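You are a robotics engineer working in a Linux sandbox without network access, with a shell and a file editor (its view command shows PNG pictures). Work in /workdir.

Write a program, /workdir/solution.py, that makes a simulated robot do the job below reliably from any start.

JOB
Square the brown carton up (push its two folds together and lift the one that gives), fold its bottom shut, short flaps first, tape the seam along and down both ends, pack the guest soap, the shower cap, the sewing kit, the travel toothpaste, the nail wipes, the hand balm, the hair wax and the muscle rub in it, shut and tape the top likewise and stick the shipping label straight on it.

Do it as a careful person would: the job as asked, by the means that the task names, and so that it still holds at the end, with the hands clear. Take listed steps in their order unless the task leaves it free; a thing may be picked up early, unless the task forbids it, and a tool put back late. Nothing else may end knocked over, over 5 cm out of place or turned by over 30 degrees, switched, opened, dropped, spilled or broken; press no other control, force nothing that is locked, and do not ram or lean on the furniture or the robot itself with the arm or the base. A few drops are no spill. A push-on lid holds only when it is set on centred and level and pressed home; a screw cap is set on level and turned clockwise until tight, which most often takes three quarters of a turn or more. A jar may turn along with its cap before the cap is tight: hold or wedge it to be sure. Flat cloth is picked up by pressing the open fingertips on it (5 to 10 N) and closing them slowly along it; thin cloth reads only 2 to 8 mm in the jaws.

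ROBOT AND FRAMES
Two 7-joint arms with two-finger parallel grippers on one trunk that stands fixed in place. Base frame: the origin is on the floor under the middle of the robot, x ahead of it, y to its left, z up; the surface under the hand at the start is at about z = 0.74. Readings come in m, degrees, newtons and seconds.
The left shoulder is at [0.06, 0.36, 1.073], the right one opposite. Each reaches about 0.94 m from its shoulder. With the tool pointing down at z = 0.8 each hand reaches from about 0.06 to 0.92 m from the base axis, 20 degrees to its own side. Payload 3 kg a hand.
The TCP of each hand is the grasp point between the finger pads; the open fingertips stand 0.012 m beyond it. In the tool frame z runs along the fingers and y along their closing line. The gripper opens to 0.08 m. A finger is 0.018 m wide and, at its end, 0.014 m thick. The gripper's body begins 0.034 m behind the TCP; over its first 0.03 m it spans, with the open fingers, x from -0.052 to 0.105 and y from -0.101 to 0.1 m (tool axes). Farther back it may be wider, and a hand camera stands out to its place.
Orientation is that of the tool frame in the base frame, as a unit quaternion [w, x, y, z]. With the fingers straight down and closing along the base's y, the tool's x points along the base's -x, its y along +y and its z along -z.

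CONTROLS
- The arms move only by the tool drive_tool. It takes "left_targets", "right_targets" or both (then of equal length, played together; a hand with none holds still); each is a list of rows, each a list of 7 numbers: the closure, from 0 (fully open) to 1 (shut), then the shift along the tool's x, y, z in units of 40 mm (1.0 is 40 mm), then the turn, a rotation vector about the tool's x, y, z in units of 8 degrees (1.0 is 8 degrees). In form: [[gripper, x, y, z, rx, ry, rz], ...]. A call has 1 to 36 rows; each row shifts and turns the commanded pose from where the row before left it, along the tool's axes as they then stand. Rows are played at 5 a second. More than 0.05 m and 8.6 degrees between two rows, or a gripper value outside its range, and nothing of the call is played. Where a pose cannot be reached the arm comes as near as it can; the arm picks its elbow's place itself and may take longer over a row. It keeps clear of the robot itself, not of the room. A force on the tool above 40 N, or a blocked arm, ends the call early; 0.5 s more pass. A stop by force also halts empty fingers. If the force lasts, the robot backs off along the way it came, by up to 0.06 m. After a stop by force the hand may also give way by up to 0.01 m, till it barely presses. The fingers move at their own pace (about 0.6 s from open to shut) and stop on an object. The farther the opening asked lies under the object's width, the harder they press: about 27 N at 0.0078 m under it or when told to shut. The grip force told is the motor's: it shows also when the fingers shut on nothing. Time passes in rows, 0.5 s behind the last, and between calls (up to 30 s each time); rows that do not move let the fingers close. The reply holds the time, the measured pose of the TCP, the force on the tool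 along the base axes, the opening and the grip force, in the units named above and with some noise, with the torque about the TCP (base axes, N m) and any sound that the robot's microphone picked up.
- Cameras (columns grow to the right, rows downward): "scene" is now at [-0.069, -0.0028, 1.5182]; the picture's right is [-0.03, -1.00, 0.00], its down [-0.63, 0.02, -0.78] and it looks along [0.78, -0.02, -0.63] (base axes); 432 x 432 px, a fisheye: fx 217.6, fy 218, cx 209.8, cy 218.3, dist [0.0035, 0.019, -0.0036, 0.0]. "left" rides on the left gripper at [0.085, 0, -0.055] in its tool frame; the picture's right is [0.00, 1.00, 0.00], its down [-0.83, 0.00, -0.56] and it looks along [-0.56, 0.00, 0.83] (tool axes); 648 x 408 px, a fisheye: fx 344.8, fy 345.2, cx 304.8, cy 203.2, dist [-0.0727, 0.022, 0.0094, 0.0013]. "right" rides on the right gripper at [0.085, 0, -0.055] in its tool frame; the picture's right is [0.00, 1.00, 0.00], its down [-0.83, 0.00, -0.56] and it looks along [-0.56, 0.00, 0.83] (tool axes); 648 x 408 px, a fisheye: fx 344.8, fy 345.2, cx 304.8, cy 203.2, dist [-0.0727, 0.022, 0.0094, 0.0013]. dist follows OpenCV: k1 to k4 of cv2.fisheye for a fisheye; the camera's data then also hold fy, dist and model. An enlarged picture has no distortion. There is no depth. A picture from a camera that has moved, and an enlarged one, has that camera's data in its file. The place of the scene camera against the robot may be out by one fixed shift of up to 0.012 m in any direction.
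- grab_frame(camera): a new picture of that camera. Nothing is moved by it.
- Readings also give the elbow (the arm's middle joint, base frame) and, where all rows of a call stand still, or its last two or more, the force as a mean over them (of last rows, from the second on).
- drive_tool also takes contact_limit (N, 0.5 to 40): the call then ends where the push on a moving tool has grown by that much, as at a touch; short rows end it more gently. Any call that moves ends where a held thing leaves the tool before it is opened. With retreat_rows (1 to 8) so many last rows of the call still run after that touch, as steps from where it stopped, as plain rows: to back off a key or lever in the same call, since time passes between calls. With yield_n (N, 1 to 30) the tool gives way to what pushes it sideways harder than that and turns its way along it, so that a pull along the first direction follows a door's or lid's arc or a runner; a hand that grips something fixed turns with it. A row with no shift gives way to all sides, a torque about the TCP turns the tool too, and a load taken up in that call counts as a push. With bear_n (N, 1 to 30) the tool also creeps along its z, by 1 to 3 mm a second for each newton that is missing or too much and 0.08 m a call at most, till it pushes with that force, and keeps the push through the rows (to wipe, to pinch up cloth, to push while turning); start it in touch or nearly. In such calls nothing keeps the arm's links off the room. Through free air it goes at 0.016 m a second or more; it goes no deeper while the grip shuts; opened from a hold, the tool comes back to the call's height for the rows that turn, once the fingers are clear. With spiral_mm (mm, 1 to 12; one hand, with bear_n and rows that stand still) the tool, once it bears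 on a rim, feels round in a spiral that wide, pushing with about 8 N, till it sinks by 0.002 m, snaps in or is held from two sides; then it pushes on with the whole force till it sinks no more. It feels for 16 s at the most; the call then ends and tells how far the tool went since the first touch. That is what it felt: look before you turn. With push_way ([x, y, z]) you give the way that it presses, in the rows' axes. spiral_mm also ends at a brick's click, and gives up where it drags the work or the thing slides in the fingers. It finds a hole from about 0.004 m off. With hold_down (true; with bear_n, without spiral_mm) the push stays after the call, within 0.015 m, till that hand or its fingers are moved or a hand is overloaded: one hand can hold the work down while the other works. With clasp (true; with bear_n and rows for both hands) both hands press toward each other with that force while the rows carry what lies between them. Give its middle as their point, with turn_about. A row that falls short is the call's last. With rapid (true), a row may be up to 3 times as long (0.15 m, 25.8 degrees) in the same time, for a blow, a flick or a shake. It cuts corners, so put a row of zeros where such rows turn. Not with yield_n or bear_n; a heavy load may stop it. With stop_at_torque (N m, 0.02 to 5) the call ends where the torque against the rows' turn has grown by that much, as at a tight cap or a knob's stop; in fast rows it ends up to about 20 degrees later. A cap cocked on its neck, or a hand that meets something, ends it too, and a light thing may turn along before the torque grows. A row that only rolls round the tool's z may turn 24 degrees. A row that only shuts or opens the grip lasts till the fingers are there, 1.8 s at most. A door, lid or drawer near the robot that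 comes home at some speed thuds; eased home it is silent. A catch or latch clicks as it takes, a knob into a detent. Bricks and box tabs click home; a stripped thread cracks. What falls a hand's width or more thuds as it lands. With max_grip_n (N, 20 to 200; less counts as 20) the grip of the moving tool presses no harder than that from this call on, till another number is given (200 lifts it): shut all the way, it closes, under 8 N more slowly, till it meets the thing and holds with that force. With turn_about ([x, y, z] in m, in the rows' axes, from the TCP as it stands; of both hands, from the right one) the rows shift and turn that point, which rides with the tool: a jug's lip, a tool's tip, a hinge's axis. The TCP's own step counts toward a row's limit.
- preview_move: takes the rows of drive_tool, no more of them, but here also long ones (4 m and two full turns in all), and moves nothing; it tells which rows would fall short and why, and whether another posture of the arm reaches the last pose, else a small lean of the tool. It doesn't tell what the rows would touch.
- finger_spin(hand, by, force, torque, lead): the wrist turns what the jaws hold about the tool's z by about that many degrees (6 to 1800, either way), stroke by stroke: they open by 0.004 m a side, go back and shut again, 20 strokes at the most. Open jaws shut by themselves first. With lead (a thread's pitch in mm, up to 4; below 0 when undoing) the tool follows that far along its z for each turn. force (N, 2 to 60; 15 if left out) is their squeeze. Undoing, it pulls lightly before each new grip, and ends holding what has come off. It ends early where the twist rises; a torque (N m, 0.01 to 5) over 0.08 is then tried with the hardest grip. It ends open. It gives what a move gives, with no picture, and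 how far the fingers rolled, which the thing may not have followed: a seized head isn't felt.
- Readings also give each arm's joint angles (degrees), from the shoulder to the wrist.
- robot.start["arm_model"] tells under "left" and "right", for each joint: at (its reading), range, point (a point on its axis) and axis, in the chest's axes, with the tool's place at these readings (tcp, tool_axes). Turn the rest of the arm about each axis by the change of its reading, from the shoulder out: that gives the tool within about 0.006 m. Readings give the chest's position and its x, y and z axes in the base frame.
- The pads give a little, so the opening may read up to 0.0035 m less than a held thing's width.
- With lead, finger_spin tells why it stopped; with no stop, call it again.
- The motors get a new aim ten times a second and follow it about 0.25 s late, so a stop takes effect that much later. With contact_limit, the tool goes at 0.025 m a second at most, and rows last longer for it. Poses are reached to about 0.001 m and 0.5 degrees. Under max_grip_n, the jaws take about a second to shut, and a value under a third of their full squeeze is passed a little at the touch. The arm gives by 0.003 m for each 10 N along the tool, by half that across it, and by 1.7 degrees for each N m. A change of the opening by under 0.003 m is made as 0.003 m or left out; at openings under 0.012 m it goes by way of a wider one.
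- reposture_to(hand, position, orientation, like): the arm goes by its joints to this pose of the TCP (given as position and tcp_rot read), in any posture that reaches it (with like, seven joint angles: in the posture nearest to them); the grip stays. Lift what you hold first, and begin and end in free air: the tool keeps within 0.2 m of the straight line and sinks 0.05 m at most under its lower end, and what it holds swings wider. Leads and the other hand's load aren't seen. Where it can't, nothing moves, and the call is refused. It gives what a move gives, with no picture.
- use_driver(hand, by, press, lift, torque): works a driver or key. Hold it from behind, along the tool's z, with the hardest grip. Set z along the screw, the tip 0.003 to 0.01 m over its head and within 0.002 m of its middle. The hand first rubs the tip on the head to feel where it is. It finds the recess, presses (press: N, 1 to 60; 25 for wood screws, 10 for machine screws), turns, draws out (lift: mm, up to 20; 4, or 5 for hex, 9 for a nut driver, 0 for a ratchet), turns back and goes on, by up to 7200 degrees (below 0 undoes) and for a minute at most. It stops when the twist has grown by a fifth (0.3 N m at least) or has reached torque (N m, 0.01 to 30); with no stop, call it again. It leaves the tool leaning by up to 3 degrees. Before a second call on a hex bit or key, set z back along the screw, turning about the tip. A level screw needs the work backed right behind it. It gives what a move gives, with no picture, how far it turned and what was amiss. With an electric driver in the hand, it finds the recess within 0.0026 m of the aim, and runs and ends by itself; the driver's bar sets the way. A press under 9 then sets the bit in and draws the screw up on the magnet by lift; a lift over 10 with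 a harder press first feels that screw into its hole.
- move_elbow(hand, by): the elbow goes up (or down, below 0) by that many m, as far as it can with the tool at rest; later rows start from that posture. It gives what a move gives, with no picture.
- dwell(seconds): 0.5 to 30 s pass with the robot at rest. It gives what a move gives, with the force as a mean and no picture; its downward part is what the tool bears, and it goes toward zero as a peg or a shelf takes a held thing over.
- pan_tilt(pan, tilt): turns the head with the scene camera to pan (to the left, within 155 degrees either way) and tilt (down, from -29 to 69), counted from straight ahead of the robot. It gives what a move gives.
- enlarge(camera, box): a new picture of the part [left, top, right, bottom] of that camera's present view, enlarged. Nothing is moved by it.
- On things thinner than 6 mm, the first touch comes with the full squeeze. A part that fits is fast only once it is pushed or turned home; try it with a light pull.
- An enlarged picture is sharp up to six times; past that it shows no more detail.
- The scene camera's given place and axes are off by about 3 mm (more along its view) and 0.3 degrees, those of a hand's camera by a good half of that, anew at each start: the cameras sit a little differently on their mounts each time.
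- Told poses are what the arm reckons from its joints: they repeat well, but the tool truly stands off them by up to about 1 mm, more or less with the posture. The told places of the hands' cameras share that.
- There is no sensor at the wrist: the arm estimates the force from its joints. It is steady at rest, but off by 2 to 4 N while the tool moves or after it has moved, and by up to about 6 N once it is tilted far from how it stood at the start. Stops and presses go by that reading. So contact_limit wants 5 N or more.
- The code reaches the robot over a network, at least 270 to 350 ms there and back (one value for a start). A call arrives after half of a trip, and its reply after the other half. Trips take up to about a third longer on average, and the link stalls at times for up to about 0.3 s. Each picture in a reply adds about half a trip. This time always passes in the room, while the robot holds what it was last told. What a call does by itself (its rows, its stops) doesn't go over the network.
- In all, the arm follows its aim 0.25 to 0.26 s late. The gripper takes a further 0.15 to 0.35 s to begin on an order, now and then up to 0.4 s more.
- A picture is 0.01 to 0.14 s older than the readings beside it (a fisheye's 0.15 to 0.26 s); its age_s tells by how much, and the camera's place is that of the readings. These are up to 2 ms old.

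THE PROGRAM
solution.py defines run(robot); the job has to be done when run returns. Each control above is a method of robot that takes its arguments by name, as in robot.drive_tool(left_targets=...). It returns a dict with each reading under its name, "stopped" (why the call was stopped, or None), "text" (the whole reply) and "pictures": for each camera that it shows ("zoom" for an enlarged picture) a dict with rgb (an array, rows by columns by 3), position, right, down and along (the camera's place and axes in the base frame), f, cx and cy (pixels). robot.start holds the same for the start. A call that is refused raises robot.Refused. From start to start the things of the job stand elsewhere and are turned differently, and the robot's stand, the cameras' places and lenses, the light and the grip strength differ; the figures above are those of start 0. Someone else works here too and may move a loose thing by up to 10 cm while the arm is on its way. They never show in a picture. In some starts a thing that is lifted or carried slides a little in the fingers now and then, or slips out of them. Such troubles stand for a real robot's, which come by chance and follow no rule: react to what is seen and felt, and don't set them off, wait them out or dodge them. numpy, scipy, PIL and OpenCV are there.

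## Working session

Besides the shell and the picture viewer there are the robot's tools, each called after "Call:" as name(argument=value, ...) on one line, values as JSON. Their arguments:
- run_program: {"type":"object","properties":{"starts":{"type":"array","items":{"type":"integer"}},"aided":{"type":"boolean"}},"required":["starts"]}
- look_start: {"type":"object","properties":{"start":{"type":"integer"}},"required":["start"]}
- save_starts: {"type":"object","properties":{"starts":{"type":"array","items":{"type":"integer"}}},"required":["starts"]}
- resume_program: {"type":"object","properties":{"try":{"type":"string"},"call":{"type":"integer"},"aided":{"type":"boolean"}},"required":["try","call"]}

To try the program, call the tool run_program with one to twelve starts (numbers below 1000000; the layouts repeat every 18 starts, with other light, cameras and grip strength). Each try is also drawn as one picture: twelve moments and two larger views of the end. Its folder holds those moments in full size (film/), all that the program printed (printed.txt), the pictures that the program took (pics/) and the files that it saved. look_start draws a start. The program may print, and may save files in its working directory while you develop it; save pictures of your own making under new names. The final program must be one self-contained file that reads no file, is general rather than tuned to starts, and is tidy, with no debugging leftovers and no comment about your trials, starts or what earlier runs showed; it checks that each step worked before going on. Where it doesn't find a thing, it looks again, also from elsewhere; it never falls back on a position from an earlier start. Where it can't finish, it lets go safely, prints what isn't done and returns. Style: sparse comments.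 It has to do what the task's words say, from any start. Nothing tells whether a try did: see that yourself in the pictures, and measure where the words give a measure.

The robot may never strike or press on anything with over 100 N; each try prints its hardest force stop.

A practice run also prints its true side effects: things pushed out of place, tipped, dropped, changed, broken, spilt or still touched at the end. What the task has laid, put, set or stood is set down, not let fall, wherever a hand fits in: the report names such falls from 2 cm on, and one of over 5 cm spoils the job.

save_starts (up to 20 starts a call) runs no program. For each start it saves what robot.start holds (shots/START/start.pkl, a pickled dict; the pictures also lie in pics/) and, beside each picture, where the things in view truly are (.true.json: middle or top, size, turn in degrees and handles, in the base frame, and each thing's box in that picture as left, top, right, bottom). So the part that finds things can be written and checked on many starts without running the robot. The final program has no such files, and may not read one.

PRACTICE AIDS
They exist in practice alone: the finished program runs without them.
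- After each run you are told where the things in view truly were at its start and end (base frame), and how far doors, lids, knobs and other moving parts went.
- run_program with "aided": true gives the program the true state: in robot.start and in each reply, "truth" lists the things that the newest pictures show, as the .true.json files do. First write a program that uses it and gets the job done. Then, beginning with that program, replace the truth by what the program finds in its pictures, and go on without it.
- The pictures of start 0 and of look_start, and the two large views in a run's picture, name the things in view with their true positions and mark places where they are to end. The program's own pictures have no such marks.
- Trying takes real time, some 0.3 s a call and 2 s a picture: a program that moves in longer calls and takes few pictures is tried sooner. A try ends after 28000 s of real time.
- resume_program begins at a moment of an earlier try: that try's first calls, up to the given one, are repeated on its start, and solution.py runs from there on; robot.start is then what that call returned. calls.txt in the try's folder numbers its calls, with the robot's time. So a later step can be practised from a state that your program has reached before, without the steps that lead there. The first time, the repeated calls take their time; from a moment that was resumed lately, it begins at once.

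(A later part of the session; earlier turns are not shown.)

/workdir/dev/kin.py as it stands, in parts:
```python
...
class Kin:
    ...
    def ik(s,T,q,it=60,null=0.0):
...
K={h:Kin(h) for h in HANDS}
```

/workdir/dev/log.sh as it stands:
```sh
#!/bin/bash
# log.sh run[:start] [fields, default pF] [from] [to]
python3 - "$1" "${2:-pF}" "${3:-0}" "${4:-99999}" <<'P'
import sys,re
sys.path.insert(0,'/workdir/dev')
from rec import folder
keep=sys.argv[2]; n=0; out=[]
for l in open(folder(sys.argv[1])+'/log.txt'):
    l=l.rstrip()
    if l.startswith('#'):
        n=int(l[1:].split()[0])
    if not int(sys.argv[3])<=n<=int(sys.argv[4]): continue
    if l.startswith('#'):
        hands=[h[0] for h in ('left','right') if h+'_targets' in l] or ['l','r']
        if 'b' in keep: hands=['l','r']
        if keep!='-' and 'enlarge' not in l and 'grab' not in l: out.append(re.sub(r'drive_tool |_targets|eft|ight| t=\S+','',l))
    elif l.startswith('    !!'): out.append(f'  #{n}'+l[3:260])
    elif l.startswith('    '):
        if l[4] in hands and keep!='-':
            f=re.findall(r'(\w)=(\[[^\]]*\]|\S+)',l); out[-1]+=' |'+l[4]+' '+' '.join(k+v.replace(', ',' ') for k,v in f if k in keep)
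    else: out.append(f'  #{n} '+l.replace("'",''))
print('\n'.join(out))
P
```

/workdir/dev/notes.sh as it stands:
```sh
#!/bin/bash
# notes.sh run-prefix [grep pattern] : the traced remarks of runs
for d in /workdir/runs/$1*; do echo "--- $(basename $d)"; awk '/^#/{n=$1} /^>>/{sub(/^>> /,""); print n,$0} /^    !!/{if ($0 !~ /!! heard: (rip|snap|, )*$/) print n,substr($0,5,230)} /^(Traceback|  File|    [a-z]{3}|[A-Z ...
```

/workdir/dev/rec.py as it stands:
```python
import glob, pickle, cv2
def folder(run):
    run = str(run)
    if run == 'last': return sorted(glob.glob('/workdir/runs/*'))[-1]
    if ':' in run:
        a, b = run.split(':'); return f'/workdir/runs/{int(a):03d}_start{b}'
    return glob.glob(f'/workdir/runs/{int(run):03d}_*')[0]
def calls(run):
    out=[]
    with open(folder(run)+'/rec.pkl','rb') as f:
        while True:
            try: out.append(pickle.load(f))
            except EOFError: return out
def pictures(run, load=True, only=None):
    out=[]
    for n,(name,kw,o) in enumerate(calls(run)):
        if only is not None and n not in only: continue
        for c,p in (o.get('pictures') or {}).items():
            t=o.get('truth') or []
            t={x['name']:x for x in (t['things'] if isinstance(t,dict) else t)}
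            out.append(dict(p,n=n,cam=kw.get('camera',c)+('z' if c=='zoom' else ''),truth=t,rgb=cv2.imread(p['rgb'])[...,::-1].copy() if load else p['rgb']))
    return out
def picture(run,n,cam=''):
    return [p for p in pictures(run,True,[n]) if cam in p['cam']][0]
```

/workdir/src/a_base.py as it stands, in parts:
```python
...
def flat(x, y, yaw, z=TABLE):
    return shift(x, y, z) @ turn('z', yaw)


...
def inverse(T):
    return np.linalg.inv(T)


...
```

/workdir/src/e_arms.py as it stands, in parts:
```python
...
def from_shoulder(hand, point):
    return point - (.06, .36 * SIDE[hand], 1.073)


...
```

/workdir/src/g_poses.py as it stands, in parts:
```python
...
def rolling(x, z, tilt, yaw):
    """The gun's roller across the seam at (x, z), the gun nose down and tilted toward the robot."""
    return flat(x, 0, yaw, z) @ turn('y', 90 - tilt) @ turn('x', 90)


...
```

Call:
run_program(starts=[42,43,44,45], aided=true)

```text
start 42: the program ran to its end; ended at 914 s after 397 calls; force stops 0; side effects: guest soap was let fall 2 cm into its place; shower cap was let fall 2 cm into its place; sewing kit was let fall 3 cm into its place; hand balm was let fall 4 cm into its place; picture: runs/076_start42/film.png
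truly, at the start (base frame, m): brown carton middle [0.705, -0.015, 0.742], turned -90.0 degrees; guest soap middle [0.579, 0.194, 0.753], turned 109.0 degrees; brown carton inside top [0.66, -0.015, 0.818], turned -90.0 degrees; shower cap middle [0.849, 0.311, 0.752], turned 38.0 degrees; sewing kit middle [0.658, 0.178, 0.751], turned -14.0 degrees; travel toothpaste middle [0.903, 0.216, 0.753], turned -35.0 degrees; nail wipes middle [0.61, 0.378, 0.755], turned -101.0 degrees; hand balm middle [0.677, 0.325, 0.758], turned -24.0 degrees; hair wax middle [0.812, 0.131, 0.758], turned 23.0 degrees; muscle rub middle [0.905, 0.102, 0.758], turned -172.0 degrees; shipping label middle [0.795, -0.505, 0.815], turned -90.0 degrees; brown carton back bottom flap middle [0.616, -0.165, 0.751], turned to 0.0 degrees (shut 90.0, open 0.0); brown carton back wall middle [0.705, -0.165, 0.751], turned to 178.0 degrees (shut 90.0, open 0.0); red tape gun middle [0.719, -0.371, 0.769], turned 2.0 degrees; brown carton back top flap middle [0.794, -0.165, 0.751], turned to 0.0 degrees (shut 90.0, open 0.0); brown carton front bottom flap middle [0.616, -0.015, 0.742], turned to 0.0 degrees (shut 90.0, open 0.0)
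truly, at the end (base frame, m): brown carton middle [0.631, 0.066, 0.792], turned 2.0 degrees; shipping label middle [0.645, -0.047, 0.845], turned -87.0 degrees; brown carton back top flap middle [0.64, -0.05, 0.843], turned to 90.1 degrees (shut 90.0, open 0.0); brown carton left top flap middle [0.563, -0.012, 0.839], turned to 89.8 degrees (shut 90.0, open 0.0); brown carton front top flap middle [0.632, 0.027, 0.843], turned to 90.1 degrees (shut 90.0, open 0.0); brown carton back wall middle [0.642, -0.088, 0.792], turned to 92.3 degrees (shut 90.0, open 0.0); brown carton left wall middle [0.524, -0.015, 0.792], turned to 87.7 degrees (shut 90.0, open 0.0); red tape gun middle [0.718, -0.37, 0.769], turned 1.0 degrees
truly, parts that move: brown carton back bottom flap turns from 90 (shut) to 0 (open) degrees: 0 at the start, 0 to 90.3 on the way, 90 at the end; brown carton back wall turns from 90 (shut) to 0 (open) degrees: 178 at the start, 45 to 178 on the way, 92.3 at the end; brown carton back top flap turns from 90 (shut) to 0 (open) degrees: 0 at the start, -139.4 to 90.3 on the way, 90.1 at the end; brown carton front bottom flap turns from 90 (shut) to 0 (open) degrees: 0 at the start, -0.6 to 90.3 on the way, 90 at the end; brown carton left bottom flap turns from 90 (shut) to 0 (open) degrees: 0 at the start, 0 to 164.9 on the way, 89.7 at the end; brown carton left wall turns from 90 (shut) to 0 (open) degrees: 2 at the start, 2 to 135 on the way, 87.7 at the end; brown carton left top flap turns from 90 (shut) to 0 (open) degrees: 0 at the start, 0 to 108.1 on the way, 89.8 at the end; brown carton front top flap turns from 90 (shut) to 0 (open) degrees: 0 at the start, -136.9 to 90.3 on the way, 90.1 at the end

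start 43: the program ran to its end; ended at 196 s after 81 calls; force stops 0; side effects: none; picture: runs/076_start43/film.png
truly, at the start (base frame, m): brown carton middle [0.705, -0.015, 0.742], turned -90.0 degrees; guest soap middle [0.62, 0.294, 0.753], turned 109.0 degrees; brown carton inside top [0.66, -0.015, 0.818], turned -90.0 degrees; shower cap middle [0.891, 0.089, 0.752], turned -66.0 degrees; sewing kit middle [0.884, 0.362, 0.751], turned 147.0 degrees; travel toothpaste middle [0.689, 0.187, 0.753], turned -134.0 degrees; nail wipes middle [0.874, -0.019, 0.755], turned 129.0 degrees; hand balm middle [0.778, 0.28, 0.758], turned 148.0 degrees; hair wax middle [0.75, 0.361, 0.758], turned 42.0 degrees; muscle rub middle [0.652, 0.387, 0.758], turned 1.0 degrees; shipping label middle [0.795, -0.505, 0.815], turned -90.0 degrees; brown carton back bottom flap middle [0.616, -0.165, 0.751], turned to 0.0 degrees (shut 90.0, open 0.0); brown carton back wall middle [0.705, -0.165, 0.751], turned to 178.0 degrees (shut 90.0, open 0.0); brown carton front bottom flap middle [0.616, -0.015, 0.742], turned to 0.0 degrees (shut 90.0, open 0.0); brown carton left bottom flap middle [0.62, 0.02, 0.748], turned to 0.0 degrees (shut 90.0, open 0.0); brown carton back top flap middle [0.794, -0.165, 0.751], turned to 0.0 degrees (shut 90.0, open 0.0)
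truly, at the end (base frame, m): brown carton middle [0.648, 0.025, 0.742], turned -89.0 degrees; guest soap middle [0.62, 0.294, 0.753], turned 109.0 degrees; shower cap middle [0.736, 0.448, 0.752], turned -30.0 degrees; sewing kit middle [0.884, 0.362, 0.751], turned 147.0 degrees; travel toothpaste middle [0.825, 0.224, 0.753], turned -120.0 degrees; nail wipes middle [0.637, -0.56, 0.755], turned 30.0 degrees; hand balm middle [0.778, 0.28, 0.758], turned 148.0 degrees; hair wax middle [0.75, 0.361, 0.758], turned 42.0 degrees; muscle rub middle [0.652, 0.387, 0.758], turned 1.0 degrees; shipping label middle [0.795, -0.505, 0.815], turned -90.0 degrees; brown carton back wall middle [0.649, -0.007, 0.892], turned to 102.5 degrees (shut 90.0, open 0.0); brown carton back top flap middle [0.738, -0.005, 0.892], turned to 0.0 degrees (shut 90.0, open 0.0); brown carton back bottom flap middle [0.56, -0.008, 0.892], turned to 0.0 degrees (shut 90.0, open 0.0); brown carton left wall middle [0.647, 0.121, 0.817], turned to 77.5 degrees (shut 90.0, open 0.0); brown carton left top flap middle [0.732, 0.123, 0.817], turned to 0.0 degrees (shut 90.0, open 0.0); brown carton left bottom flap middle [0.562, 0.12, 0.817], turned to 0.0 degrees (shut 90.0, open 0.0)
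truly, parts that move: brown carton back bottom flap turns from 90 (shut) to 0 (open) degrees: 0 at the start, 0 to 0 on the way, 0 at the end; brown carton back wall turns from 90 (shut) to 0 (open) degrees: 178 at the start, 45 to 178 on the way, 102.5 at the end; brown carton front bottom flap turns from 90 (shut) to 0 (open) degrees: 0 at the start, 0 to 0.1 on the way, 0.1 at the end; brown carton left bottom flap turns from 90 (shut) to 0 (open) degrees: 0 at the start, 0 to 0 on the way, 0 at the end; brown carton back top flap turns from 90 (shut) to 0 (open) degrees: 0 at the start, 0 to 0 on the way, 0 at the end; brown carton left wall turns from 90 (shut) to 0 (open) degrees: 2 at the start, 2 to 135 on the way, 77.5 at the end; brown carton left top flap turns from 90 (shut) to 0 (open) degrees: 0 at the start, 0 to 0 on the way, 0 at the end; brown carton front top flap turns from 90 (shut) to 0 (open) degrees: 0 at the start, 0 to 0 on the way, 0 at the end
Stopped because a pose is out of reach. Not done: standing it on end, folding the short bottom flaps, turning it seam forward, folding the long bottom flaps, taping the bottom, turning it over, spreading the top flaps, packing the goods, folding the short top flaps, shutting and taping the top, sticking the label on

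start 44: the program ran to its end; ended at 1279 s after 525 calls; force stops 0; side effects: guest soap was let fall 4 cm into its place; shower cap was let fall 3 cm into its place; sewing kit was let fall 2 cm into its place; hand balm was let fall 3 cm into its place; hair wax was let fall 4 cm into its place; muscle rub was let fall 3 cm into its place; picture: runs/076_start44/film.png
truly, at the start (base frame, m): guest soap middle [0.718, 0.224, 0.753], turned 69.0 degrees; brown carton inside top [0.66, 0.035, 0.818], turned -90.0 degrees; shower cap middle [0.894, 0.11, 0.752], turned 107.0 degrees; sewing kit middle [0.876, 0.272, 0.751], turned -83.0 degrees; travel toothpaste middle [0.878, -0.061, 0.753], turned -78.0 degrees; nail wipes middle [0.809, 0.408, 0.755], turned -143.0 degrees; hand balm middle [0.583, 0.211, 0.758], turned 81.0 degrees; hair wax middle [0.7, 0.392, 0.758], turned -112.0 degrees; muscle rub middle [0.767, 0.293, 0.758], turned 92.0 degrees; shipping label middle [0.795, -0.455, 0.815], turned -90.0 degrees; brown carton back bottom flap middle [0.616, -0.115, 0.751], turned to 0.0 degrees (shut 90.0, open 0.0); brown carton front bottom flap middle [0.616, 0.035, 0.742], turned to 0.0 degrees (shut 90.0, open 0.0); brown carton back wall middle [0.705, -0.115, 0.751], turned to 178.0 degrees (shut 90.0, open 0.0); brown carton left bottom flap middle [0.62, 0.07, 0.748], turned to 0.0 degrees (shut 90.0, open 0.0); brown carton left wall middle [0.705, 0.07, 0.748], turned to 2.0 degrees (shut 90.0, open 0.0); brown carton back top flap middle [0.794, -0.115, 0.751], turned to 0.0 degrees (shut 90.0, open 0.0)
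truly, at the end (base frame, m): brown carton middle [0.634, 0.093, 0.792], turned 1.0 degrees; shipping label middle [0.648, -0.019, 0.845], turned -88.0 degrees; brown carton back top flap middle [0.643, -0.023, 0.843], turned to 90.1 degrees (shut 90.0, open 0.0); brown carton front top flap middle [0.635, 0.054, 0.843], turned to 90.1 degrees (shut 90.0, open 0.0); brown carton left top flap middle [0.565, 0.015, 0.839], turned to 89.8 degrees (shut 90.0, open 0.0); brown carton back wall middle [0.644, -0.061, 0.792], turned to 92.3 degrees (shut 90.0, open 0.0); brown carton left wall middle [0.527, 0.013, 0.792], turned to 87.7 degrees (shut 90.0, open 0.0); red tape gun middle [0.714, -0.315, 0.769], turned 1.0 degrees
truly, parts that move: brown carton back bottom flap turns from 90 (shut) to 0 (open) degrees: 0 at the start, 0 to 90.3 on the way, 90 at the end; brown carton front bottom flap turns from 90 (shut) to 0 (open) degrees: 0 at the start, -0.3 to 90.3 on the way, 90 at the end; brown carton back wall turns from 90 (shut) to 0 (open) degrees: 178 at the start, 45 to 178 on the way, 92.3 at the end; brown carton left bottom flap turns from 90 (shut) to 0 (open) degrees: 0 at the start, 0 to 163.2 on the way, 89.7 at the end; brown carton left wall turns from 90 (shut) to 0 (open) degrees: 2 at the start, 2 to 135 on the way, 87.7 at the end; brown carton back top flap turns from 90 (shut) to 0 (open) degrees: 0 at the start, -138.7 to 90.3 on the way, 90.1 at the end; brown carton left top flap turns from 90 (shut) to 0 (open) degrees: 0 at the start, 0 to 108 on the way, 89.8 at the end; brown carton front top flap turns from 90 (shut) to 0 (open) degrees: 0 at the start, -139.1 to 90.3 on the way, 90.1 at the end

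start 45: the program ran to its end; ended at 766 s after 321 calls; force stops 0; side effects: none; picture: runs/076_start45/film.png
truly, at the start (base frame, m): brown carton middle [0.662, -0.097, 0.742], turned -88.0 degrees; guest soap middle [0.664, 0.181, 0.753], turned 67.0 degrees; brown carton inside top [0.618, -0.098, 0.818], turned -88.0 degrees; shower cap middle [0.902, 0.108, 0.752], turned -117.0 degrees; sewing kit middle [0.803, 0.185, 0.751], turned 104.0 degrees; travel toothpaste middle [0.9, -0.106, 0.753], turned -114.0 degrees; nail wipes middle [0.911, 0.291, 0.755], turned -86.0 degrees; hand balm middle [0.7, 0.359, 0.758], turned 55.0 degrees; hair wax middle [0.818, 0.363, 0.758], turned -167.0 degrees; muscle rub middle [0.821, 0.075, 0.758], turned 64.0 degrees; shipping label middle [0.9, -0.568, 0.815], turned -89.0 degrees; brown carton back bottom flap middle [0.578, -0.249, 0.751], turned to 0.0 degrees (shut 90.0, open 0.0); brown carton back wall middle [0.667, -0.246, 0.751], turned to 178.0 degrees (shut 90.0, open 0.0); brown carton back top flap middle [0.756, -0.244, 0.751], turned to 0.0 degrees (shut 90.0, open 0.0); brown carton front bottom flap middle [0.573, -0.099, 0.742], turned to 0.0 degrees (shut 90.0, open 0.0); red tape gun middle [0.799, -0.398, 0.769], turned -7.0 degrees
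truly, at the end (base frame, m): brown carton middle [0.69, 0.069, 0.866], turned 170.0 degrees; guest soap middle [0.763, 0.289, 0.753], turned 90.0 degrees; brown carton inside top [0.676, -0.006, 0.911], turned 170.0 degrees; shower cap middle [0.766, 0.437, 0.752], turned -90.0 degrees; sewing kit middle [0.637, 0.313, 0.751], turned 120.0 degrees; travel toothpaste middle [0.762, -0.587, 0.753], turned -150.0 degrees; nail wipes middle [0.635, 0.423, 0.755], turned -60.0 degrees; hand balm middle [0.7, 0.359, 0.758], turned 55.0 degrees; hair wax middle [0.818, 0.363, 0.758], turned -167.0 degrees; muscle rub middle [0.824, 0.214, 0.758], turned 78.0 degrees; shipping label middle [0.9, -0.568, 0.815], turned -89.0 degrees; brown carton front bottom flap middle [0.683, 0.031, 0.917], turned to 90.3 degrees (shut 90.0, open 0.0); brown carton left bottom flap middle [0.746, -0.018, 0.913], turned to 90.0 degrees (shut 90.0, open 0.0); brown carton back bottom flap middle [0.663, -0.043, 0.917], turned to 90.1 degrees (shut 90.0, open 0.0); brown carton right bottom flap middle [0.6, 0.006, 0.913], turned to 90.0 degrees (shut 90.0, open 0.0); brown carton left wall middle [0.783, -0.026, 0.866], turned to 87.4 degrees (shut 90.0, open 0.0)
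truly, parts that move: brown carton back bottom flap turns from 90 (shut) to 0 (open) degrees: 0 at the start, 0 to 90.3 on the way, 90.1 at the end; brown carton back wall turns from 90 (shut) to 0 (open) degrees: 178 at the start, 45 to 178 on the way, 92.6 at the end; brown carton back top flap turns from 90 (shut) to 0 (open) degrees: 0 at the start, 0 to 0.1 on the way, 0.1 at the end; brown carton front bottom flap turns from 90 (shut) to 0 (open) degrees: 0 at the start, -0.9 to 90.3 on the way, 90.3 at the end; brown carton left wall turns from 90 (shut) to 0 (open) degrees: 2 at the start, 2 to 135 on the way, 87.4 at the end; brown carton left top flap turns from 90 (shut) to 0 (open) degrees: 0 at the start, 0 to 0 on the way, 0 at the end; brown carton left bottom flap turns from 90 (shut) to 0 (open) degrees: 0 at the start, 0 to 163.8 on the way, 90 at the end; brown carton front top flap turns from 90 (shut) to 0 (open) degrees: 0 at the start, 0 to 0.2 on the way, 0.1 at the end
Stopped because a pose is out of reach. Not done: taping the bottom, turning it over, spreading the top flaps, packing the goods, folding the short top flaps, shutting and taping the top, sticking the label on
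```

```bash
cd /workdir; dev/notes.sh 076 'TROUBLE|explains|CRASH|== (tape|stick|let_go|push|recentre|stand)|stopped|reach|thud|END' | grep -E '^(#|-)' | cut -c1-260
```

```text
--- 076_start42
#13 !! stopped in row 2 (left hand): the held thing left the tool; the commanded pose is now the measured one
#13 TROUBLE in make_room stopped in row 2 (left hand): the held thing left the tool; the commanded pose is now the measured one
#13 == let_go t=26.6
#101 == stand_up t=207.8
#138 == recentre t=289.9
#142 == tape t=298.4
#308 == recentre t=686.1
#322 == tape t=724.4
#361 == stick_label t=822.4
#397 END t= 913.0
--- 076_start43
#54 !! stopped in row 2 (left hand): the held thing left the tool; the commanded pose is now the measured one
#54 TROUBLE in make_room stopped in row 2 (left hand): the held thing left the tool; the commanded pose is now the measured one
#54 == let_go t=131.2
#77 == stand_up t=185.7
#78 !! left hand out of reach, approached as far as the arm can: row 11 (row 11: the arm is stretched; short by 0.004 m and 1.0 degrees)
#78 TROUBLE in stand_up a pose is out of reach
#78 == let_go t=192.2
#81 !! left hand out of reach, approached as far as the arm can: row 1 (row 1: the arm is stretched; short by 0.039 m and 0.0 degrees)
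#81 TROUBLE in look_again a pose is out of reach
#81 END t= 196.2
--- 076_start44
#90 == stand_up t=205.0
#126 == recentre t=288.1
#130 == tape t=297.3
#151 !! right hand out of reach, approached as far as the arm can: row 3 (row 3: joint 5 at its end (1 is at the shoulder); short by 0.008 m and 2.0 degrees)
#157 TROUBLE in tape a pose is out of reach
#157 == let_go t=372.3
#170 == recentre t=395.9
#174 == tape t=405.6
#195 !! right hand out of reach, approached as far as the arm can: row 3 (row 3: joint 5 at its end (1 is at the shoulder); short by 0.007 m and 2.0 degrees)
#201 TROUBLE in tape a pose is out of reach
#201 == let_go t=480.1
#213 == recentre t=503.0
#217 == tape t=512.3
#238 !! right hand out of reach, approached as far as the arm can: row 3 (row 3: joint 5 at its end (1 is at the shoulder); short by 0.005 m and 1.0 degrees)
#239 !! right hand out of reach, approached as far as the arm can: row 1 (row 1: joint 5 at its end (1 is at the shoulder); short by 0.007 m and 1.0 degrees)
#245 TROUBLE in tape a pose is out of reach
#245 == let_go t=588.9
#258 == recentre t=612.9
#262 == tape t=622.3
#434 == recentre t=1042.5
#448 == tape t=1082.2
#490 == stick_label t=1188.6
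#525 END t= 1277.1
--- 076_start45
#20 TROUBLE in approach the sewing kit is not where it was
#20 == let_go t=39.7
#115 == stand_up t=253.6
#152 == recentre t=340.8
#156 == tape t=349.7
#176 !! right hand out of reach, approached as far as the arm can: row 34 (row 34: joint 5 at its end (1 is at the shoulder); short by 0.005 m and 1.0 degrees)
#177 !! right hand out of reach, approached as far as the arm can: row 1 (row 1: joint 5 at its end (1 is at the shoulder); short by 0.024 m and 6.0 degrees)
#183 TROUBLE in tape a pose is out of reach
#183 == let_go t=425.0
#196 == recentre t=450.0
#200 == tape t=459.5
#220 !! right hand out of reach, approached as far as the arm can: row 34 (row 34: joint 5 at its end (1 is at the shoulder); short by 0.005 m and 1.0 degrees)
#221 !! right hand out of reach, approached as far as the arm can: row 1 (row 1: joint 5 at its end (1 is at the shoulder); short by 0.025 m and 6.0 degrees)
#227 TROUBLE in tape a pose is out of reach
#227 == let_go t=537.4
#240 == recentre t=561.9
#244 == tape t=571.3
#266 !! right hand out of reach, approached as far as the arm can: row 34 (row 34: joint 5 at its end (1 is at the shoulder); short by 0.005 m and 1.0 degrees)
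#267 !! right hand out of reach, approached as far as the arm can: row 1 (row 1: joint 5 at its end (1 is at the shoulder); short by 0.025 m and 7.0 degrees)
#273 TROUBLE in tape a pose is out of reach
#273 == let_go t=651.4
#286 == recentre t=676.0
#290 == tape t=685.2
#312 !! right hand out of reach, approached as far as the arm can: row 34 (row 34: joint 5 at its end (1 is at the shoulder); short by 0.005 m and 1.0 degrees)
#313 !! right hand out of reach, approached as far as the arm can: row 1 (row 1: joint 5 at its end (1 is at the shoulder); short by 0.025 m and 6.0 degrees)
#319 TROUBLE in tape a pose is out of reach
#319 == let_go t=763.2
#321 END t= 765.8
```

```bash
cd /workdir; dev/log.sh 076:43 pq 50 81 | cut -c1-220; dev/notes.sh 076_start43 'survey|tube' | cut -c1-200
```

```text
#50 l=1 contact_limit=12 |l p[0.8591 0.099 0.7617] q[17.9 77.1 5.1 44.6 -32.1 43.6 -116.7]
  #50 >> at shower cap left lean 25 (1.3 1.5 0.4)
#51 l=4 |l p[0.8592 0.099 0.7622] q[17.9 77.1 5.1 44.6 -32.1 43.7 -116.7]
#52 l=2 |l p[0.859 0.0998 0.812] q[17.3 69.1 5.7 51.9 -32.3 44.4 -116.7]
#53 l=10 |l p[0.7369 0.4495 0.8182] q[1.3 39.7 -8.1 104.3 -35.6 26.3 -93.6]
#54 l=2 |l p[0.7366 0.4501 0.7815] q[2.5 44.5 -9.8 102.5 -37.4 23.6 -90.6]
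  #54 !! stopped in row 2 (left hand): the held thing left the tool; the commanded pose is now the measured one
  #54 >> TROUBLE in make_room stopped in row 2 (left hand): the held thing left the tool; the commanded pose is now the measured one
  #54 >> == let_go t=131.2
#55 l=4 |l p[0.737 0.4499 0.7811] q[2.4 44.5 -9.7 102.4 -37.3 23.7 -90.6]
#56 l=1 r=1 |l p[0.7369 0.4497 0.7905] q[2.2 43.2 -9.4 103.0 -37.1 24.4 -91.1] |r p[0.5007 -0.4501 1.0597] q[-10.3 -16.0 -1.2 137.9 -0.5 58.2 -11.2]
#57 l=7 r=7 |l p[0.7375 0.45 0.9996] q[-1.3 21.5 -3.2 104.6 -29.2 43.3 -104.6] |r p[0.501 -0.45 1.0598] q[-10.3 -16.0 -1.2 137.9 -0.5 58.2 -11.2]
  #57 >> == look_again t=136.6
#58 l=19 r=19 |l p[0.6606 0.33 1.1101] q[8.0 16.0 -6.2 89.6 2.1 86.4 1.5] |r p[0.6607 -0.1794 1.1094] q[5.2 21.3 12.9 82.6 -0.8 88.0 18.1]
#61 l=8 r=8 |l p[0.6607 0.08 1.1104] q[21.9 28.5 2.3 71.0 3.7 91.5 23.6] |r p[0.6598 -0.4805 1.1103] q[-12.3 18.0 1.9 86.7 -2.6 87.2 -9.9]
  #63 >> goods soap(-1.8 -0.2 -1.0)  cap(-1.8 -1.0 0.8)  kit(-1.5 0.5 0.0) aste(-2.5 -1.2 0.2) ipes(1.5 -2.5 1.1) balm(-2.5 -0.3 0.0)  wax(-2.0 -0.0 -0.0)  rub(-2.0 0.3 -0.0)
#64 l=8 r=8 |l p[0.5154 0.2202 1.1192] q[17.9 -14.1 -0.7 127.0 -0.3 67.3 17.2] |r p[0.5152 -0.2197 1.1201] q[1.2 -14.7 14.6 127.0 4.2 67.4 13.8]
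  #66 >> tube [0.6469 0.0337] 0.8 none 0 true [2.0]
  #66 >> == make_room t=153.3
  #66 >> == bend_open t=153.3
#67 l=17 r=17 |l p[0.6453 0.1622 0.7789] q[18.6 37.6 -0.6 112.1 21.2 28.6 90.5] |r p[0.6515 -0.2404 0.7798] q[13.3 36.7 -0.9 112.5 -13.6 33.1 113.4]
#68 l=6 r=6 |l p[0.6458 0.1624 0.754] q[18.1 41.0 0.0 110.9 21.8 26.5 89.6] |r p[0.6516 -0.2395 0.756] q[20.6 40.2 -8.0 111.6 -5.4 30.3 108.3]
#69 l=5 r=5 |l p[0.6473 0.1553 0.7542] q[19.5 41.4 -0.8 109.9 21.0 27.1 91.0] |r p[0.6521 -0.2326 0.755] q[24.5 41.0 -11.1 110.8 -1.9 31.0 107.3]
#70 l=19 r=19 |l p[0.645 0.1577 0.7552] q[18.8 40.9 -0.2 110.7 21.7 26.7 90.2] |r p[0.6513 -0.2075 0.8354] q[24.9 30.8 -10.4 113.4 6.3 36.7 100.2]
#71 l=20 r=20 |l p[0.6469 0.0953 0.9058] q[-18.4 35.5 34.2 112.0 67.9 48.4 46.5] |r p[0.6492 -0.0929 0.8943] q[14.2 27.5 6.8 110.6 36.6 38.7 81.0]
#72 l=15 r=15 |l p[0.6464 0.1384 0.7841] q[-13.5 45.9 26.8 108.7 61.5 40.3 43.1] |r p[0.65 -0.1303 0.8956] q[24.5 26.1 -4.7 110.5 14.2 41.8 99.1]
#73 l=2 r=2 |l p[0.6459 0.1678 0.7986] q[-15.9 42.9 25.8 110.6 60.3 43.2 43.2] |r p[0.6494 -0.1598 0.91] q[22.6 23.3 -5.5 112.5 14.2 43.0 96.5]
#74 l=24 r=24 |l p[0.5154 0.2192 1.12] q[-16.7 -16.8 31.0 126.9 9.1 67.8 9.9] |r p[0.5157 -0.2204 1.12] q[23.2 -14.3 -5.7 127.0 -1.4 67.2 18.3]
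#75 reposture_to hand=l position=[0.51512, 0.21976, 1.12] like=[14.3, -15, 0, 126.9, 0, 67.8, 9.9] orientation=[0.00029999968650062367, -0.00029999968650058073, 0.999999865000273, 0.00029999968650058073] |l p[0.5149 0.21
  #77 >> tube [0.6325 0.013 ] -89.2 (-15.5 -12.0 -90.2) 99 true [77.5]
  #77 >> == stand_up t=185.7
#78 l=21 r=21 |l p[0.6724 0.1137 1.002] q[11.4 62.9 10.7 30.9 13.5 122.6 12.5] |r p[0.4956 -0.101 0.9991] q[-38.5 -24.7 74.5 145.8 129.2 22.5 -7.8]
  #78 !! left hand out of reach, approached as far as the arm can: row 11 (row 11: the arm is stretched; short by 0.004 m and 1.0 degrees)
  #78 >> TROUBLE in stand_up a pose is out of reach
  #78 >> == let_go t=192.2
#79 l=1 r=1 |l p[0.6703 0.114 1.0111] q[8.3 62.2 19.9 32.2 6.8 122.3 14.8] |r p[0.4954 -0.1007 1.0095] q[-35.6 -24.8 71.7 145.8 126.5 21.8 -5.2]
#80 l=1 r=1 |l p[0.6702 0.1136 1.0111] q[8.3 62.3 19.9 32.1 6.8 122.3 14.8] |r p[0.4955 -0.1009 1.0095] q[-35.6 -24.8 71.7 145.9 126.5 21.8 -5.3]
  #80 >> == look_again t=194.6
#81 l=14 r=14 |l p[0.67 0.1136 1.0112] q[8.3 62.3 19.9 32.1 6.8 122.3 14.8] |r p[0.4961 -0.1015 1.0511] q[-25.4 -26.6 61.1 146.2 113.8 20.2 6.5]
  #81 !! left hand out of reach, approached as far as the arm can: row 1 (row 1: the arm is stretched; short by 0.039 m and 0.0 degrees)
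  #81 >> TROUBLE in look_again a pose is out of reach
  #81 >> END t= 196.2
--- 076_start43
#6 survey gun (0.1 0.7 -0.4) label (-1.0 0.0 -0.2) flat (-2.5 -0.6 0.2) 0 spot [0.645 0.   ]
#38 tube [0.6475 0.0337] 0.4 none 0 true [2.0]
#66 tube [0.6469 0.0337] 0.8 none 0 true [2.0]
#77 tube [0.6325 0.013 ] -89.2 (-15.5 -12.0 -90.2) 99 true [77.5]
```

```bash
cd /workdir; dev/notes.sh 076_start4[45] 'survey|carton \[' | cut -c1-150 | head -30; dev/log.sh 076:44 pq 148 153 | cut -c1-200;  dev/log.sh 076:44 pq 280 287 | cut -c1-200; dev/log.sh 076:45 pq 157 179 | cut -c1-200; cat dev/kin.py
```

```text
--- 076_start44
#6 survey gun (2.2 1.0 -0.5) label (0.8 0.0 0.0) flat (0.0 -0.0 0.0) 0 spot [0.645 0.02 ]
#100 carton [0.666  0.0195] 89.8 (49.5 1.0 -0.2) z=0.879 [ 2. -8. 18. -2.] true {l: 0, r: 0, f: 0}
#108 carton [0.6663 0.0202] 89.9 (50.3 2.7 -0.1) z=0.879 [85. 85. -1. -1.] true {f: 0, l: 87, r: 87}
#118 carton [0.644  0.0205] -1.8 (1.5 1.5 -1.8) z=0.866 [85. 85. -3.  1.] true {b: 0, f: 0, r: 87}
#126 carton [0.6418 0.0205] -2.5 (1.2 1.0 -0.5) z=0.866 [69. 78. 41. 43.] true {b: 42, f: 42, r: 88}
#170 carton [0.6423 0.0205] -2.4 (1.8 1.5 -0.4) z=0.866 [83. 83. 90. 90.] true {b: 90, f: 90, r: 90}
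#213 carton [0.6423 0.0195] -2.1 (0.8 2.0 -1.1) z=0.866 [82. 84. 87. 88.] true {b: 90, f: 90, r: 90}
#258 carton [0.6425 0.0195] -2.1 (1.0 2.0 -1.1) z=0.866 [82. 83. 87. 88.] true {b: 90, f: 90, r: 90}
#303 carton [0.6445 0.0205] -1.1 (1.0 1.5 -1.1) z=0.866 [82. 83. 87. 88.] true {b: 90, f: 90, r: 90}
#319 carton [0.646  0.0207] -1.2 (1.0 1.7 0.8) z=0.792 [ 5. -9. -2. -1.] true {b: 1, f: 1, l: 0}
#328 carton [0.6445 0.0225] -0.5 (1.5 1.5 0.5) z=0.792 [  3.  -4. -74. -74.] true {f: -74, b: -74, l: 0}
#424 carton [0.6448 0.0235] -0.5 (1.3 2.0 0.5) z=0.792 [  0.  -6. -74. -75.] true {f: -74, b: -73, l: 0}
#434 carton [0.6472 0.0235] -0.5 (2.7 2.5 1.5) z=0.792 [ 55.  55. -73. -75.] true {f: -74, b: -73, l: 56, r: 54}
#490 carton [0.6472 0.025 ] 0.5 (1.8 1.0 0.5) z=0.792 [90. 90. 90. 86.] true {f: 90, l: 90, b: 90}
#525 carton [0.6392 0.0172] 1.8 (0.2 1.2 0.8) z=0.792 [90. 90. 89. 86.] true {b: 90, f: 90, l: 90}
--- 076_start45
#6 survey gun (3.0 -3.8 -0.4) label (2.5 -5.5 0.5) flat (1.7 -3.6 0.2) 0 spot [0.67 0.  ]
#125 carton [ 0.6902 -0.002 ] 90.0 (54.2 -1.0 0.0) z=0.879 [ 0. 14.  1. -3.] true {r: 0, l: 0, f: 0}
#133 carton [ 0.6925 -0.0055] 90.5 (56.0 -2.0 0.5) z=0.879 [85. 85. -2. -1.] true {f: 0, r: 88, l: 87}
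#144 carton [ 0.675 -0.003] -10.7 (2.5 -2.0 -0.7) z=0.866 [85. 85. -2.  1.] true {b: 0, f: 0, r: 88}
#152 carton [ 0.6735 -0.007 ] -10.6 (2.5 -3.0 0.4) z=0.866 [86. 82. 42. 45.] true {b: 43, f: 42, r: 89}
#196 carton [ 0.6745 -0.006 ] -11.1 (3.0 -2.0 -0.1) z=0.866 [90. 90. 86. 90.] true {b: 90, r: 90, f: 90}
#240 carton [ 0.6755 -0.007 ] -11.1 (3.5 -2.0 -0.1) z=0.866 [90. 90. 87. 90.] true {b: 90, r: 90, f: 90}
#286 carton [ 0.6747 -0.007 ] -11.1 (2.7 -1.0 -0.1) z=0.866 [90. 90. 86. 90.] true {b: 90, r: 90, f: 90}
#148 l=4 |l p[0.6437 0.08 0.9334] q[-45.0 59.1 71.0 113.4 -25.4 34.9 -63.5]
#149 r=28 |r p[0.5328 0.023 1.1144] q[22.7 -1.7 8.1 127.1 89.3 45.6 36.6]
  #149 !! heard: rip, rip, rip, rip, rip
#150 r=36 |r p[0.3588 0.0369 1.0221] q[26.8 -14.0 24.5 156.0 162.7 45.4 -67.4]
#151 r=3 |r p[0.3552 0.0373 1.0116] q[19.9 -13.3 31.7 157.2 163.4 49.3 -69.8]
  #151 !! right hand out of reach, approached as far as the arm can: row 3 (row 3: joint 5 at its end (1 is at the shoulder); short by 0.008 m and 2.0 degrees)
  #151 >> == put_gun_back t=356.1
#152 r=8 |r p[0.3912 0.0309 1.0812] q[26.1 -18.8 21.0 148.5 129.7 33.4 -15.6]
#153 r=18 |r p[0.6549 -0.3385 1.0136] q[1.0 3.6 1.0 132.3 -3.8 19.3 -10.5]
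  #153 !! heard: snap
#280 l=4 |l p[0.645 0.0795 0.9333] q[-45.7 61.6 72.3 113.0 -30.0 35.7 -60.1]
#281 r=28 |r p[0.5327 0.0222 1.1139] q[16.5 -1.7 14.1 127.1 89.3 46.0 36.1]
  #281 !! heard: rip, rip, rip, rip, rip
#282 r=36 |r p[0.3607 0.034 1.0194] q[20.7 -14.6 30.2 156.4 161.5 46.5 -65.4]
#283 r=3 |r p[0.3545 0.034 1.0041] q[69.5 -11.0 -20.4 157.5 163.7 49.0 -82.3]
#284 r=2 |r p[0.3546 0.0338 0.9967] q[94.9 -13.0 -47.1 157.3 164.0 48.8 -88.7]
  #284 !! heard: rip
#285 r=5 |r p[0.3614 0.0345 0.9962] q[94.8 -12.0 -47.3 156.2 163.7 48.0 -86.5]
#286 r=3 |r p[0.3603 0.0348 0.9972] q[94.6 -12.2 -47.0 156.6 164.2 48.6 -87.6]
#287 r=2 |r p[0.3604 0.0349 0.9965] q[94.6 -12.0 -47.0 156.5 164.1 48.5 -87.3]
#157 r=9 |r p[0.7156 -0.4092 0.9274] q[6.8 22.3 -10.5 121.2 7.5 12.0 -17.7]
#159 r=4 |r p[0.7575 -0.4122 0.8172] q[0.9 40.9 -4.5 108.9 6.9 5.8 -25.5]
#160 r=2 contact_limit=12 |r p[0.7577 -0.4133 0.7679] q[-0.2 47.6 -3.3 106.2 6.9 1.1 -25.7]
#161 r=3 |r p[0.7576 -0.4126 0.7677] q[0.9 47.7 -4.0 106.0 10.5 1.4 -20.5]
#162 r=4 |r p[0.7584 -0.4127 0.7678] q[0.5 47.7 -3.6 105.9 10.5 1.5 -20.6]
#163 r=10 |r p[0.655 -0.4185 1.0136] q[0.0 4.2 -5.4 131.4 7.0 20.1 -27.3]
  #163 >> gun none
#164 r=21 |r p[0.8407 -0.0401 1.155] q[8.7 46.1 8.2 55.2 61.4 61.7 74.3]
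#165 r=7 |r p[0.8411 -0.0401 1.0482] q[9.2 50.0 7.3 61.7 66.9 57.9 63.9]
#166 r=8 |r p[0.8159 -0.0372 1.0489] q[8.9 43.3 8.8 72.6 69.9 54.0 58.0]
#167 r=2 |r p[0.8147 -0.0373 1.0489] q[8.8 43.0 8.9 73.1 70.0 53.8 57.6]
#168 r=6 |r p[0.8144 -0.0364 1.0667] q[9.0 42.0 8.6 72.5 69.0 54.6 59.8]
  #168 !! heard: rip
#169 r=19 |r p[0.8023 -0.0334 1.1199] q[9.1 37.4 8.4 73.2 67.2 57.0 65.8]
  #169 !! heard: rip
#170 r=4 |r p[0.8027 -0.0335 1.1131] q[9.0 37.8 8.5 73.4 67.4 56.7 65.1]
  #170 !! heard: rip
#171 r=2 |r p[0.8023 -0.0339 1.113] q[8.9 37.7 8.6 73.6 67.7 56.6 64.7]
#172 r=5 |r p[0.7774 -0.0293 1.1136] q[9.1 32.7 9.4 81.2 69.3 54.4 62.3]
  #172 !! heard: rip
#173 l=15 |l p[0.6847 0.0528 0.9455] q[-27.1 49.2 56.5 97.9 0.8 45.2 -85.1]
#174 l=4 |l p[0.6844 0.052 0.9338] q[-26.7 50.2 55.9 98.3 0.3 43.8 -85.7]
#175 r=28 |r p[0.5668 0.0103 1.1153] q[12.6 0.3 17.8 124.7 93.1 39.2 36.7]
  #175 !! heard: rip, rip, rip, rip, rip
#176 r=36 |r p[0.4043 0.0467 1.0361] q[-27.7 -48.2 81.5 150.7 163.4 48.3 -21.4]
  #176 !! right hand out of reach, approached as far as the arm can: row 34 (row 34: joint 5 at its end (1 is at the shoulder); short by 0.005 m and 1.0 degrees)
#177 r=3 |r p[0.4038 0.0471 1.0357] q[-27.7 -48.6 81.8 150.8 163.9 48.5 -22.0]
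  #177 !! right hand out of reach, approached as far as the arm can: row 1 (row 1: joint 5 at its end (1 is at the shoulder); short by 0.024 m and 6.0 degrees)
  #177 >> == put_gun_back t=408.1
#178 r=6 |r p[0.4261 0.0375 1.087] q[-21.8 -35.4 65.7 146.5 135.6 44.6 2.7]
#179 r=19 |r p[0.656 -0.4192 1.0121] q[-50.0 6.1 44.0 131.6 -4.2 19.2 -19.7]
  #179 !! heard: snap
import sys; sys.path.insert(0,'/workdir/dev')
from core import *
import pickle
M=pickle.load(open('/workdir/shots/0/start.pkl','rb'))['arm_model']
CH=shift(0,0,1.073)
class Kin:
    def __init__(s,h):
        m=M[h]; s.q0=np.array(m['at']); s.rng=np.array(m['range']); s.pt=np.array(m['point'])+[0,0,1.073]; s.ax=unit(np.array(m['axis']))
        s.T0=shift(np.array(m['tcp'])+[0,0,1.073]); s.T0[:3,:3]=Rotation.from_matrix(np.array(m['tool_axes']).T).as_matrix()
    def fk(s,q):
        T=np.eye(4); P=[];Ax=[]
        for i in range(7):
            P.append(apply(T,s.pt[i])); Ax.append(T[:3,:3]@s.ax[i])
            T=T@shift(s.pt[i])@turn(s.ax[i],q[i]-s.q0[i])@shift(-s.pt[i])
        return T@s.T0,np.array(P),np.array(Ax)
    def ik(s,T,q,it=60,null=0.0):
        q=np.array(q,float); mid=s.rng.mean(1); half=(s.rng[:,1]-s.rng[:,0])/2
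        for _ in range(it):
            F,P,Ax=s.fk(q); e=np.r_[T[:3,3]-F[:3,3],0.3*rotvec(T@inverse(F))]
            J=np.vstack([np.cross(Ax,F[:3,3]-P).T,0.3*Ax.T]); Jp=J.T@np.linalg.inv(J@J.T+1e-4*np.eye(6))
            dq=np.degrees(Jp@e)-null*(np.eye(7)-Jp@J)@(((q-mid)/half)**5*20)
            q=np.clip(q+dq*min(1,10/(np.abs(dq).max()+1e-9)),s.rng[:,0],s.rng[:,1])
            if np.linalg.norm(e)<1e-4 and not null: break
        return q,apart(s.fk(q)[0],T)
    def path(s,Ts,q=None,null=0.0):
        q=s.q0 if q is None else q; out=[]
        for T in Ts:
            F=s.fk(q)[0]; d,a=apart(F,T); n=int(max(d/.04,a/8))+1
            for i in range(n): q,e=s.ik(blend(F,T,(i+1)/n),q,it=15,null=null)
            out.append((q,e))
        return out
K={h:Kin(h) for h in HANDS}
```

```bash
cd /workdir; cat > dev/t10.py <<'P'
from kin import K
import types,glob
S=types.ModuleType('S'); import sys; sys.modules['S']=S
exec(''.join(open(f).read() for f in sorted(glob.glob('/workdir/src/*.py'))),S.__dict__)
import numpy as np
k=K['right']; print(k.rng.T)
k.rng=k.rng.copy(); k.rng[4]=(-200,200); k.rng[2]=(14.9,15.1)
near=-S.END-.012; far=-near
def q(x,y,yaw,h,tilt,skew,z):
    T=S.flat(x,y,yaw,.74+h)@S.rolling(near,z,tilt,skew*tilt/70)@S.inverse(S.ROLLER)
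    qq,e=k.ik(T,[30,-10,15,160,150,55,-70],it=100); return qq,e
def reach(x,y,yaw,h,z):
    T=S.flat(x,y,yaw,.74+h)@S.rolling(far+.013,z,0,0)@S.inverse(S.ROLLER)
    w=S.from_shoulder('right',T[:3,3]-.2104*T[:3,2]); al=w@T[:3,2]; ac=np.sqrt(w@w-al**2); return np.hypot(al,ac-.088)
for h,skew in ((S.TALL,-2.5),(S.TOP,2.5)):
  for x,y,yaw in ((.645,0,0),(.642,.02,-2.5),(.645,.02,0),(.645,.02,3),(.67,0,-10),(.67,0,-5),(.67,0,0),(.67,-.02,0)):
    print(h,x,y,yaw,'far',round(reach(x,y,yaw,h,S.TOP+.05),3),round(reach(x,y,yaw,h,0),3),[ (t,)+tuple(int(round(q(x,y,yaw,h,t,skew,z)[0][4])) for z in (.04,0)) for t in (50,60,65,70)])
P
cd dev; python3 t10.py; python3 - <<'P'
import json,glob
for s in range(18):
    for d in (s,s+18):
        fs=glob.glob(f'/workdir/shots/{d}/**/*.true.json',recursive=True)+glob.glob(f'/workdir/runs/04[78]_start{d}/log.txt')
    print(s,end=' ')
print()
P
cat tables.json | head -c 600; grep -h 'red tape gun' -r /workdir/shots/*/pics/*scene*.true.json 2>/dev/null | head -2 | cut -c1-200; cat layouts.py | head -30
```

```text
[[-164.  -99. -164.    6. -164.  -33. -209.]
 [ 164.   99.  164.  174.  164.  179.  119.]]
0.126 0.645 0 0 far 0.706 0.691 [(50, 135, 139), (60, 148, 150), (65, 153, 155), (70, 157, 158)]
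0.126 0.642 0.02 -2.5 far 0.698 0.684 [(50, 144, 148), (60, 157, 159), (65, 162, 163), (70, 166, 167)]
0.126 0.645 0.02 0 far 0.71 0.696 [(50, 138, 142), (60, 151, 153), (65, 156, 157), (70, 160, 161)]
0.126 0.645 0.02 3 far 0.722 0.707 [(50, 131, 135), (60, 143, 146), (65, 149, 150), (70, 153, 154)]
0.126 0.67 0 -10 far 0.692 0.678 [(50, 156, 159), (60, 168, 169), (65, 173, 173), (70, 176, 177)]
0.126 0.67 0 -5 far 0.711 0.697 [(50, 144, 147), (60, 156, 158), (65, 161, 163), (70, 165, 166)]
0.126 0.67 0 0 far 0.73 0.715 [(50, 132, 136), (60, 144, 147), (65, 149, 151), (70, 154, 155)]
0.126 0.67 -0.02 0 far 0.726 0.711 [(50, 129, 133), (60, 141, 144), (65, 146, 148), (70, 151, 152)]
0.0528 0.645 0 0 far 0.694 0.689 [(50, 135, 137), (60, 143, 144), (65, 146, 146), (70, 148, 147)]
0.0528 0.642 0.02 -2.5 far 0.686 0.682 [(50, 143, 145), (60, 152, 153), (65, 155, 155), (70, 157, 156)]
0.0528 0.645 0.02 0 far 0.699 0.694 [(50, 138, 140), (60, 146, 147), (65, 149, 149), (70, 151, 150)]
0.0528 0.645 0.02 3 far 0.71 0.705 [(50, 131, 133), (60, 139, 140), (65, 142, 142), (70, 144, 143)]
0.0528 0.67 0 -10 far 0.68 0.676 [(50, 153, 155), (60, 162, 162), (65, 165, 165), (70, 167, 166)]
0.0528 0.67 0 -5 far 0.699 0.695 [(50, 143, 145), (60, 151, 152), (65, 154, 154), (70, 156, 156)]
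0.0528 0.67 0 0 far 0.718 0.713 [(50, 132, 134), (60, 140, 141), (65, 143, 143), (70, 145, 144)]
0.0528 0.67 -0.02 0 far 0.714 0.709 [(50, 129, 131), (60, 137, 138), (65, 140, 140), (70, 142, 141)]
0 1 2 3 4 5 6 7 8 9 10 11 12 13 14 15 16 17 
{"0": [0.517, 1.147, 0.497, -0.802], "1": [0.52, 1.147, 0.46, -0.855], "2": [0.52, 1.147, 0.547, -0.762], "3": [0.52, 1.147, 0.553, -0.755], "4": [0.522, 1.147, 0.56, -0.758], "5": [0.52, 1.147, 0.55, -0.753], "6": [0.517, 1.147, 0.553, -0.75], "7": [0.517, 1.147, 0.547, -0.755], "8": [0.52, 1.147, 0.6, -0.703], "9": [0.568, 1.147, 0.497, -0.802], "10": [0.52, 1.147, 0.445, -0.855], "11": [0.568, 1.147, 0.598, -0.705], "12": [0.52, 1.147, 0.505, -0.797], "13": [0.522, 1.147, 0.55, -0.75], "14": [0.517, 1.147, 0.553, -0.758], "15": [0.517, 1.147, 0.507, -0.797]}{"time_s": 0.0, "things": [{"name": "brown carton", "centre": [0.672, -0.016, 0.742], "size": [0.22, 0.101, 0.004], "yaw": -73.0, "tilt": 0, "foot_top_z": [0.74, 0.743]}, {"name": "guest soap", "centr
{"time_s": 0.0, "things": [{"name": "guest soap", "centre": [0.645, 0.223, 0.753], "size": [0.062, 0.042, 0.026], "yaw": 150.0, "tilt": 0, "foot_top_z": [0.74, 0.766], "box": [157, 232, 172, 246]}, {"
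import sys; sys.path.insert(0,'/workdir/dev')
from core import *
import json, glob, pickle
def truth(n):
    T={}
    for f in sorted(glob.glob(f'/workdir/shots/{n}/pics/*.true.json')):
        t=json.load(open(f)); t=t['things'] if isinstance(t,dict) else t
        T.update({x['name']:x for x in t})
    return T
if __name__=='__main__':
  ims=[]
  for n in range(18):
    T=truth(n); im=np.full((190,400,3),255,np.uint8); S=290
    px=lambda p: np.int32([(0.58-p[1])*S, (1.08-p[0])*S])
    def rect(c,yaw,x0,x1,y0,y1,col,fill=False):
        M=shift(c[0],c[1],0)@turn('z',yaw); P=np.array([px(apply(M,[x,y,0])) for x,y in((x0,y0),(x1,y0),(x1,y1),(x0,y1))])
        cv2.fillPoly(im,[P],col) if fill else cv2.polylines(im,[P],True,col)
    for y in np.arange(-.7,.6,.1): cv2.line(im,px((.45,y)),px((1.08,y)),(235,235,235) if abs(y)>.01 else (170,170,170))
    for x in np.arange(.5,1.05,.1): cv2.line(im,px((x,-.8)),px((x,.6)),(235,235,235))
    k=0
    for name,t in T.items():
        c=t.get('centre')
        if name=='brown carton': rect(c,t['yaw'],-.11,.26,-.126,.126,(60,120,180))
        elif 'carton' in name: continue
        elif 'gun' in name: rect(c,t['yaw'],-.153,-.02,-.028,-.007,(0,0,255),True); rect(c,t['yaw'],-.02,.153,-.0625,.0625,(0,0,255))
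        elif name=='shipping label': rect(c,t['yaw'],-.038,.038,-.057,.057,(0,0,0)); rect(c,t['yaw'],-.055,.055,-.022,.075,(90,90,90))
        elif 'size' in t and t['size'][0]<.09: s=t['size']; rect(c,t['yaw'],-s[0]/2,s[0]/2,-s[1]/2,s[1]/2,(0,150,0),True); k+=1
    cv2.putText(im,f'{n} ({k})',(3,14),0,.5,(0,0,0)); cv2.rectangle(im,(0,0),(399,189),(0,0,0)); ims.append(im)
  ims+=[ims[0]*0]*2
  cv2.imwrite('/tmp/a.png',np.vstack([np.hstack(ims[i:i+4]) for i in range(0,20,4)]))
```

```bash
cd /workdir/dev; cat t2.py | head -40; python3 show.py 076:43 2 648 76 77 && echo ok
```

```text
import sys, glob, time; sys.path.insert(0,'/workdir/dev')
from rec import *
for f in sorted(glob.glob('/workdir/src/[a-y]_*.py')): exec(compile(open(f).read(),f,'exec'))
np.set_printoptions(precision=4,suppress=True,linewidth=200)
RUNS=[f"{47 if s<22 else 48}:{s}" for s in range(18,34)]
def views(run, only=None):
    C=calls(run); out=[]; last=None
    for n,(name,kw,o) in enumerate(C):
        if 'left_position' in o: last=o
        if name=='grab_frame' and kw['camera']!='scene' and (only is None or n in only):
            h=kw['camera']; p=dict(o['pictures'][h]); p['rgb']=cv2.imread(p['rgb'])[...,::-1].copy()
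            w,x,y,z=last[h+'_tcp_rot']; T=shift(last[h+'_position']); T[:3,:3]=Rotation.from_quat([x,y,z,w]).as_matrix()
            v=View(p,T,last[h+'_width']); v.n=n; v.hand=h; v.T=T; v.pic=p; out.append(v)
            t=o.get('truth') or []; v.truth={x['name']:x for x in (t['things'] if isinstance(t,dict) else t)}
    return out
def alltruth(run):
    T={}
    for name,kw,o in calls(run):
        t=o.get('truth') or []; T.update({x['name']:x for x in (t['things'] if isinstance(t,dict) else t)})
    return T
def err(P,t,dy=0,per=360):
    if P is None or t is None: return 'none'
    return f"({(P[0,3]-t['centre'][0])*1e3:5.1f} {(P[1,3]-t['centre'][1])*1e3:5.1f} {wrap(yaw_of(P)-t['yaw']-dy,per):5.1f})"
2
ok
```

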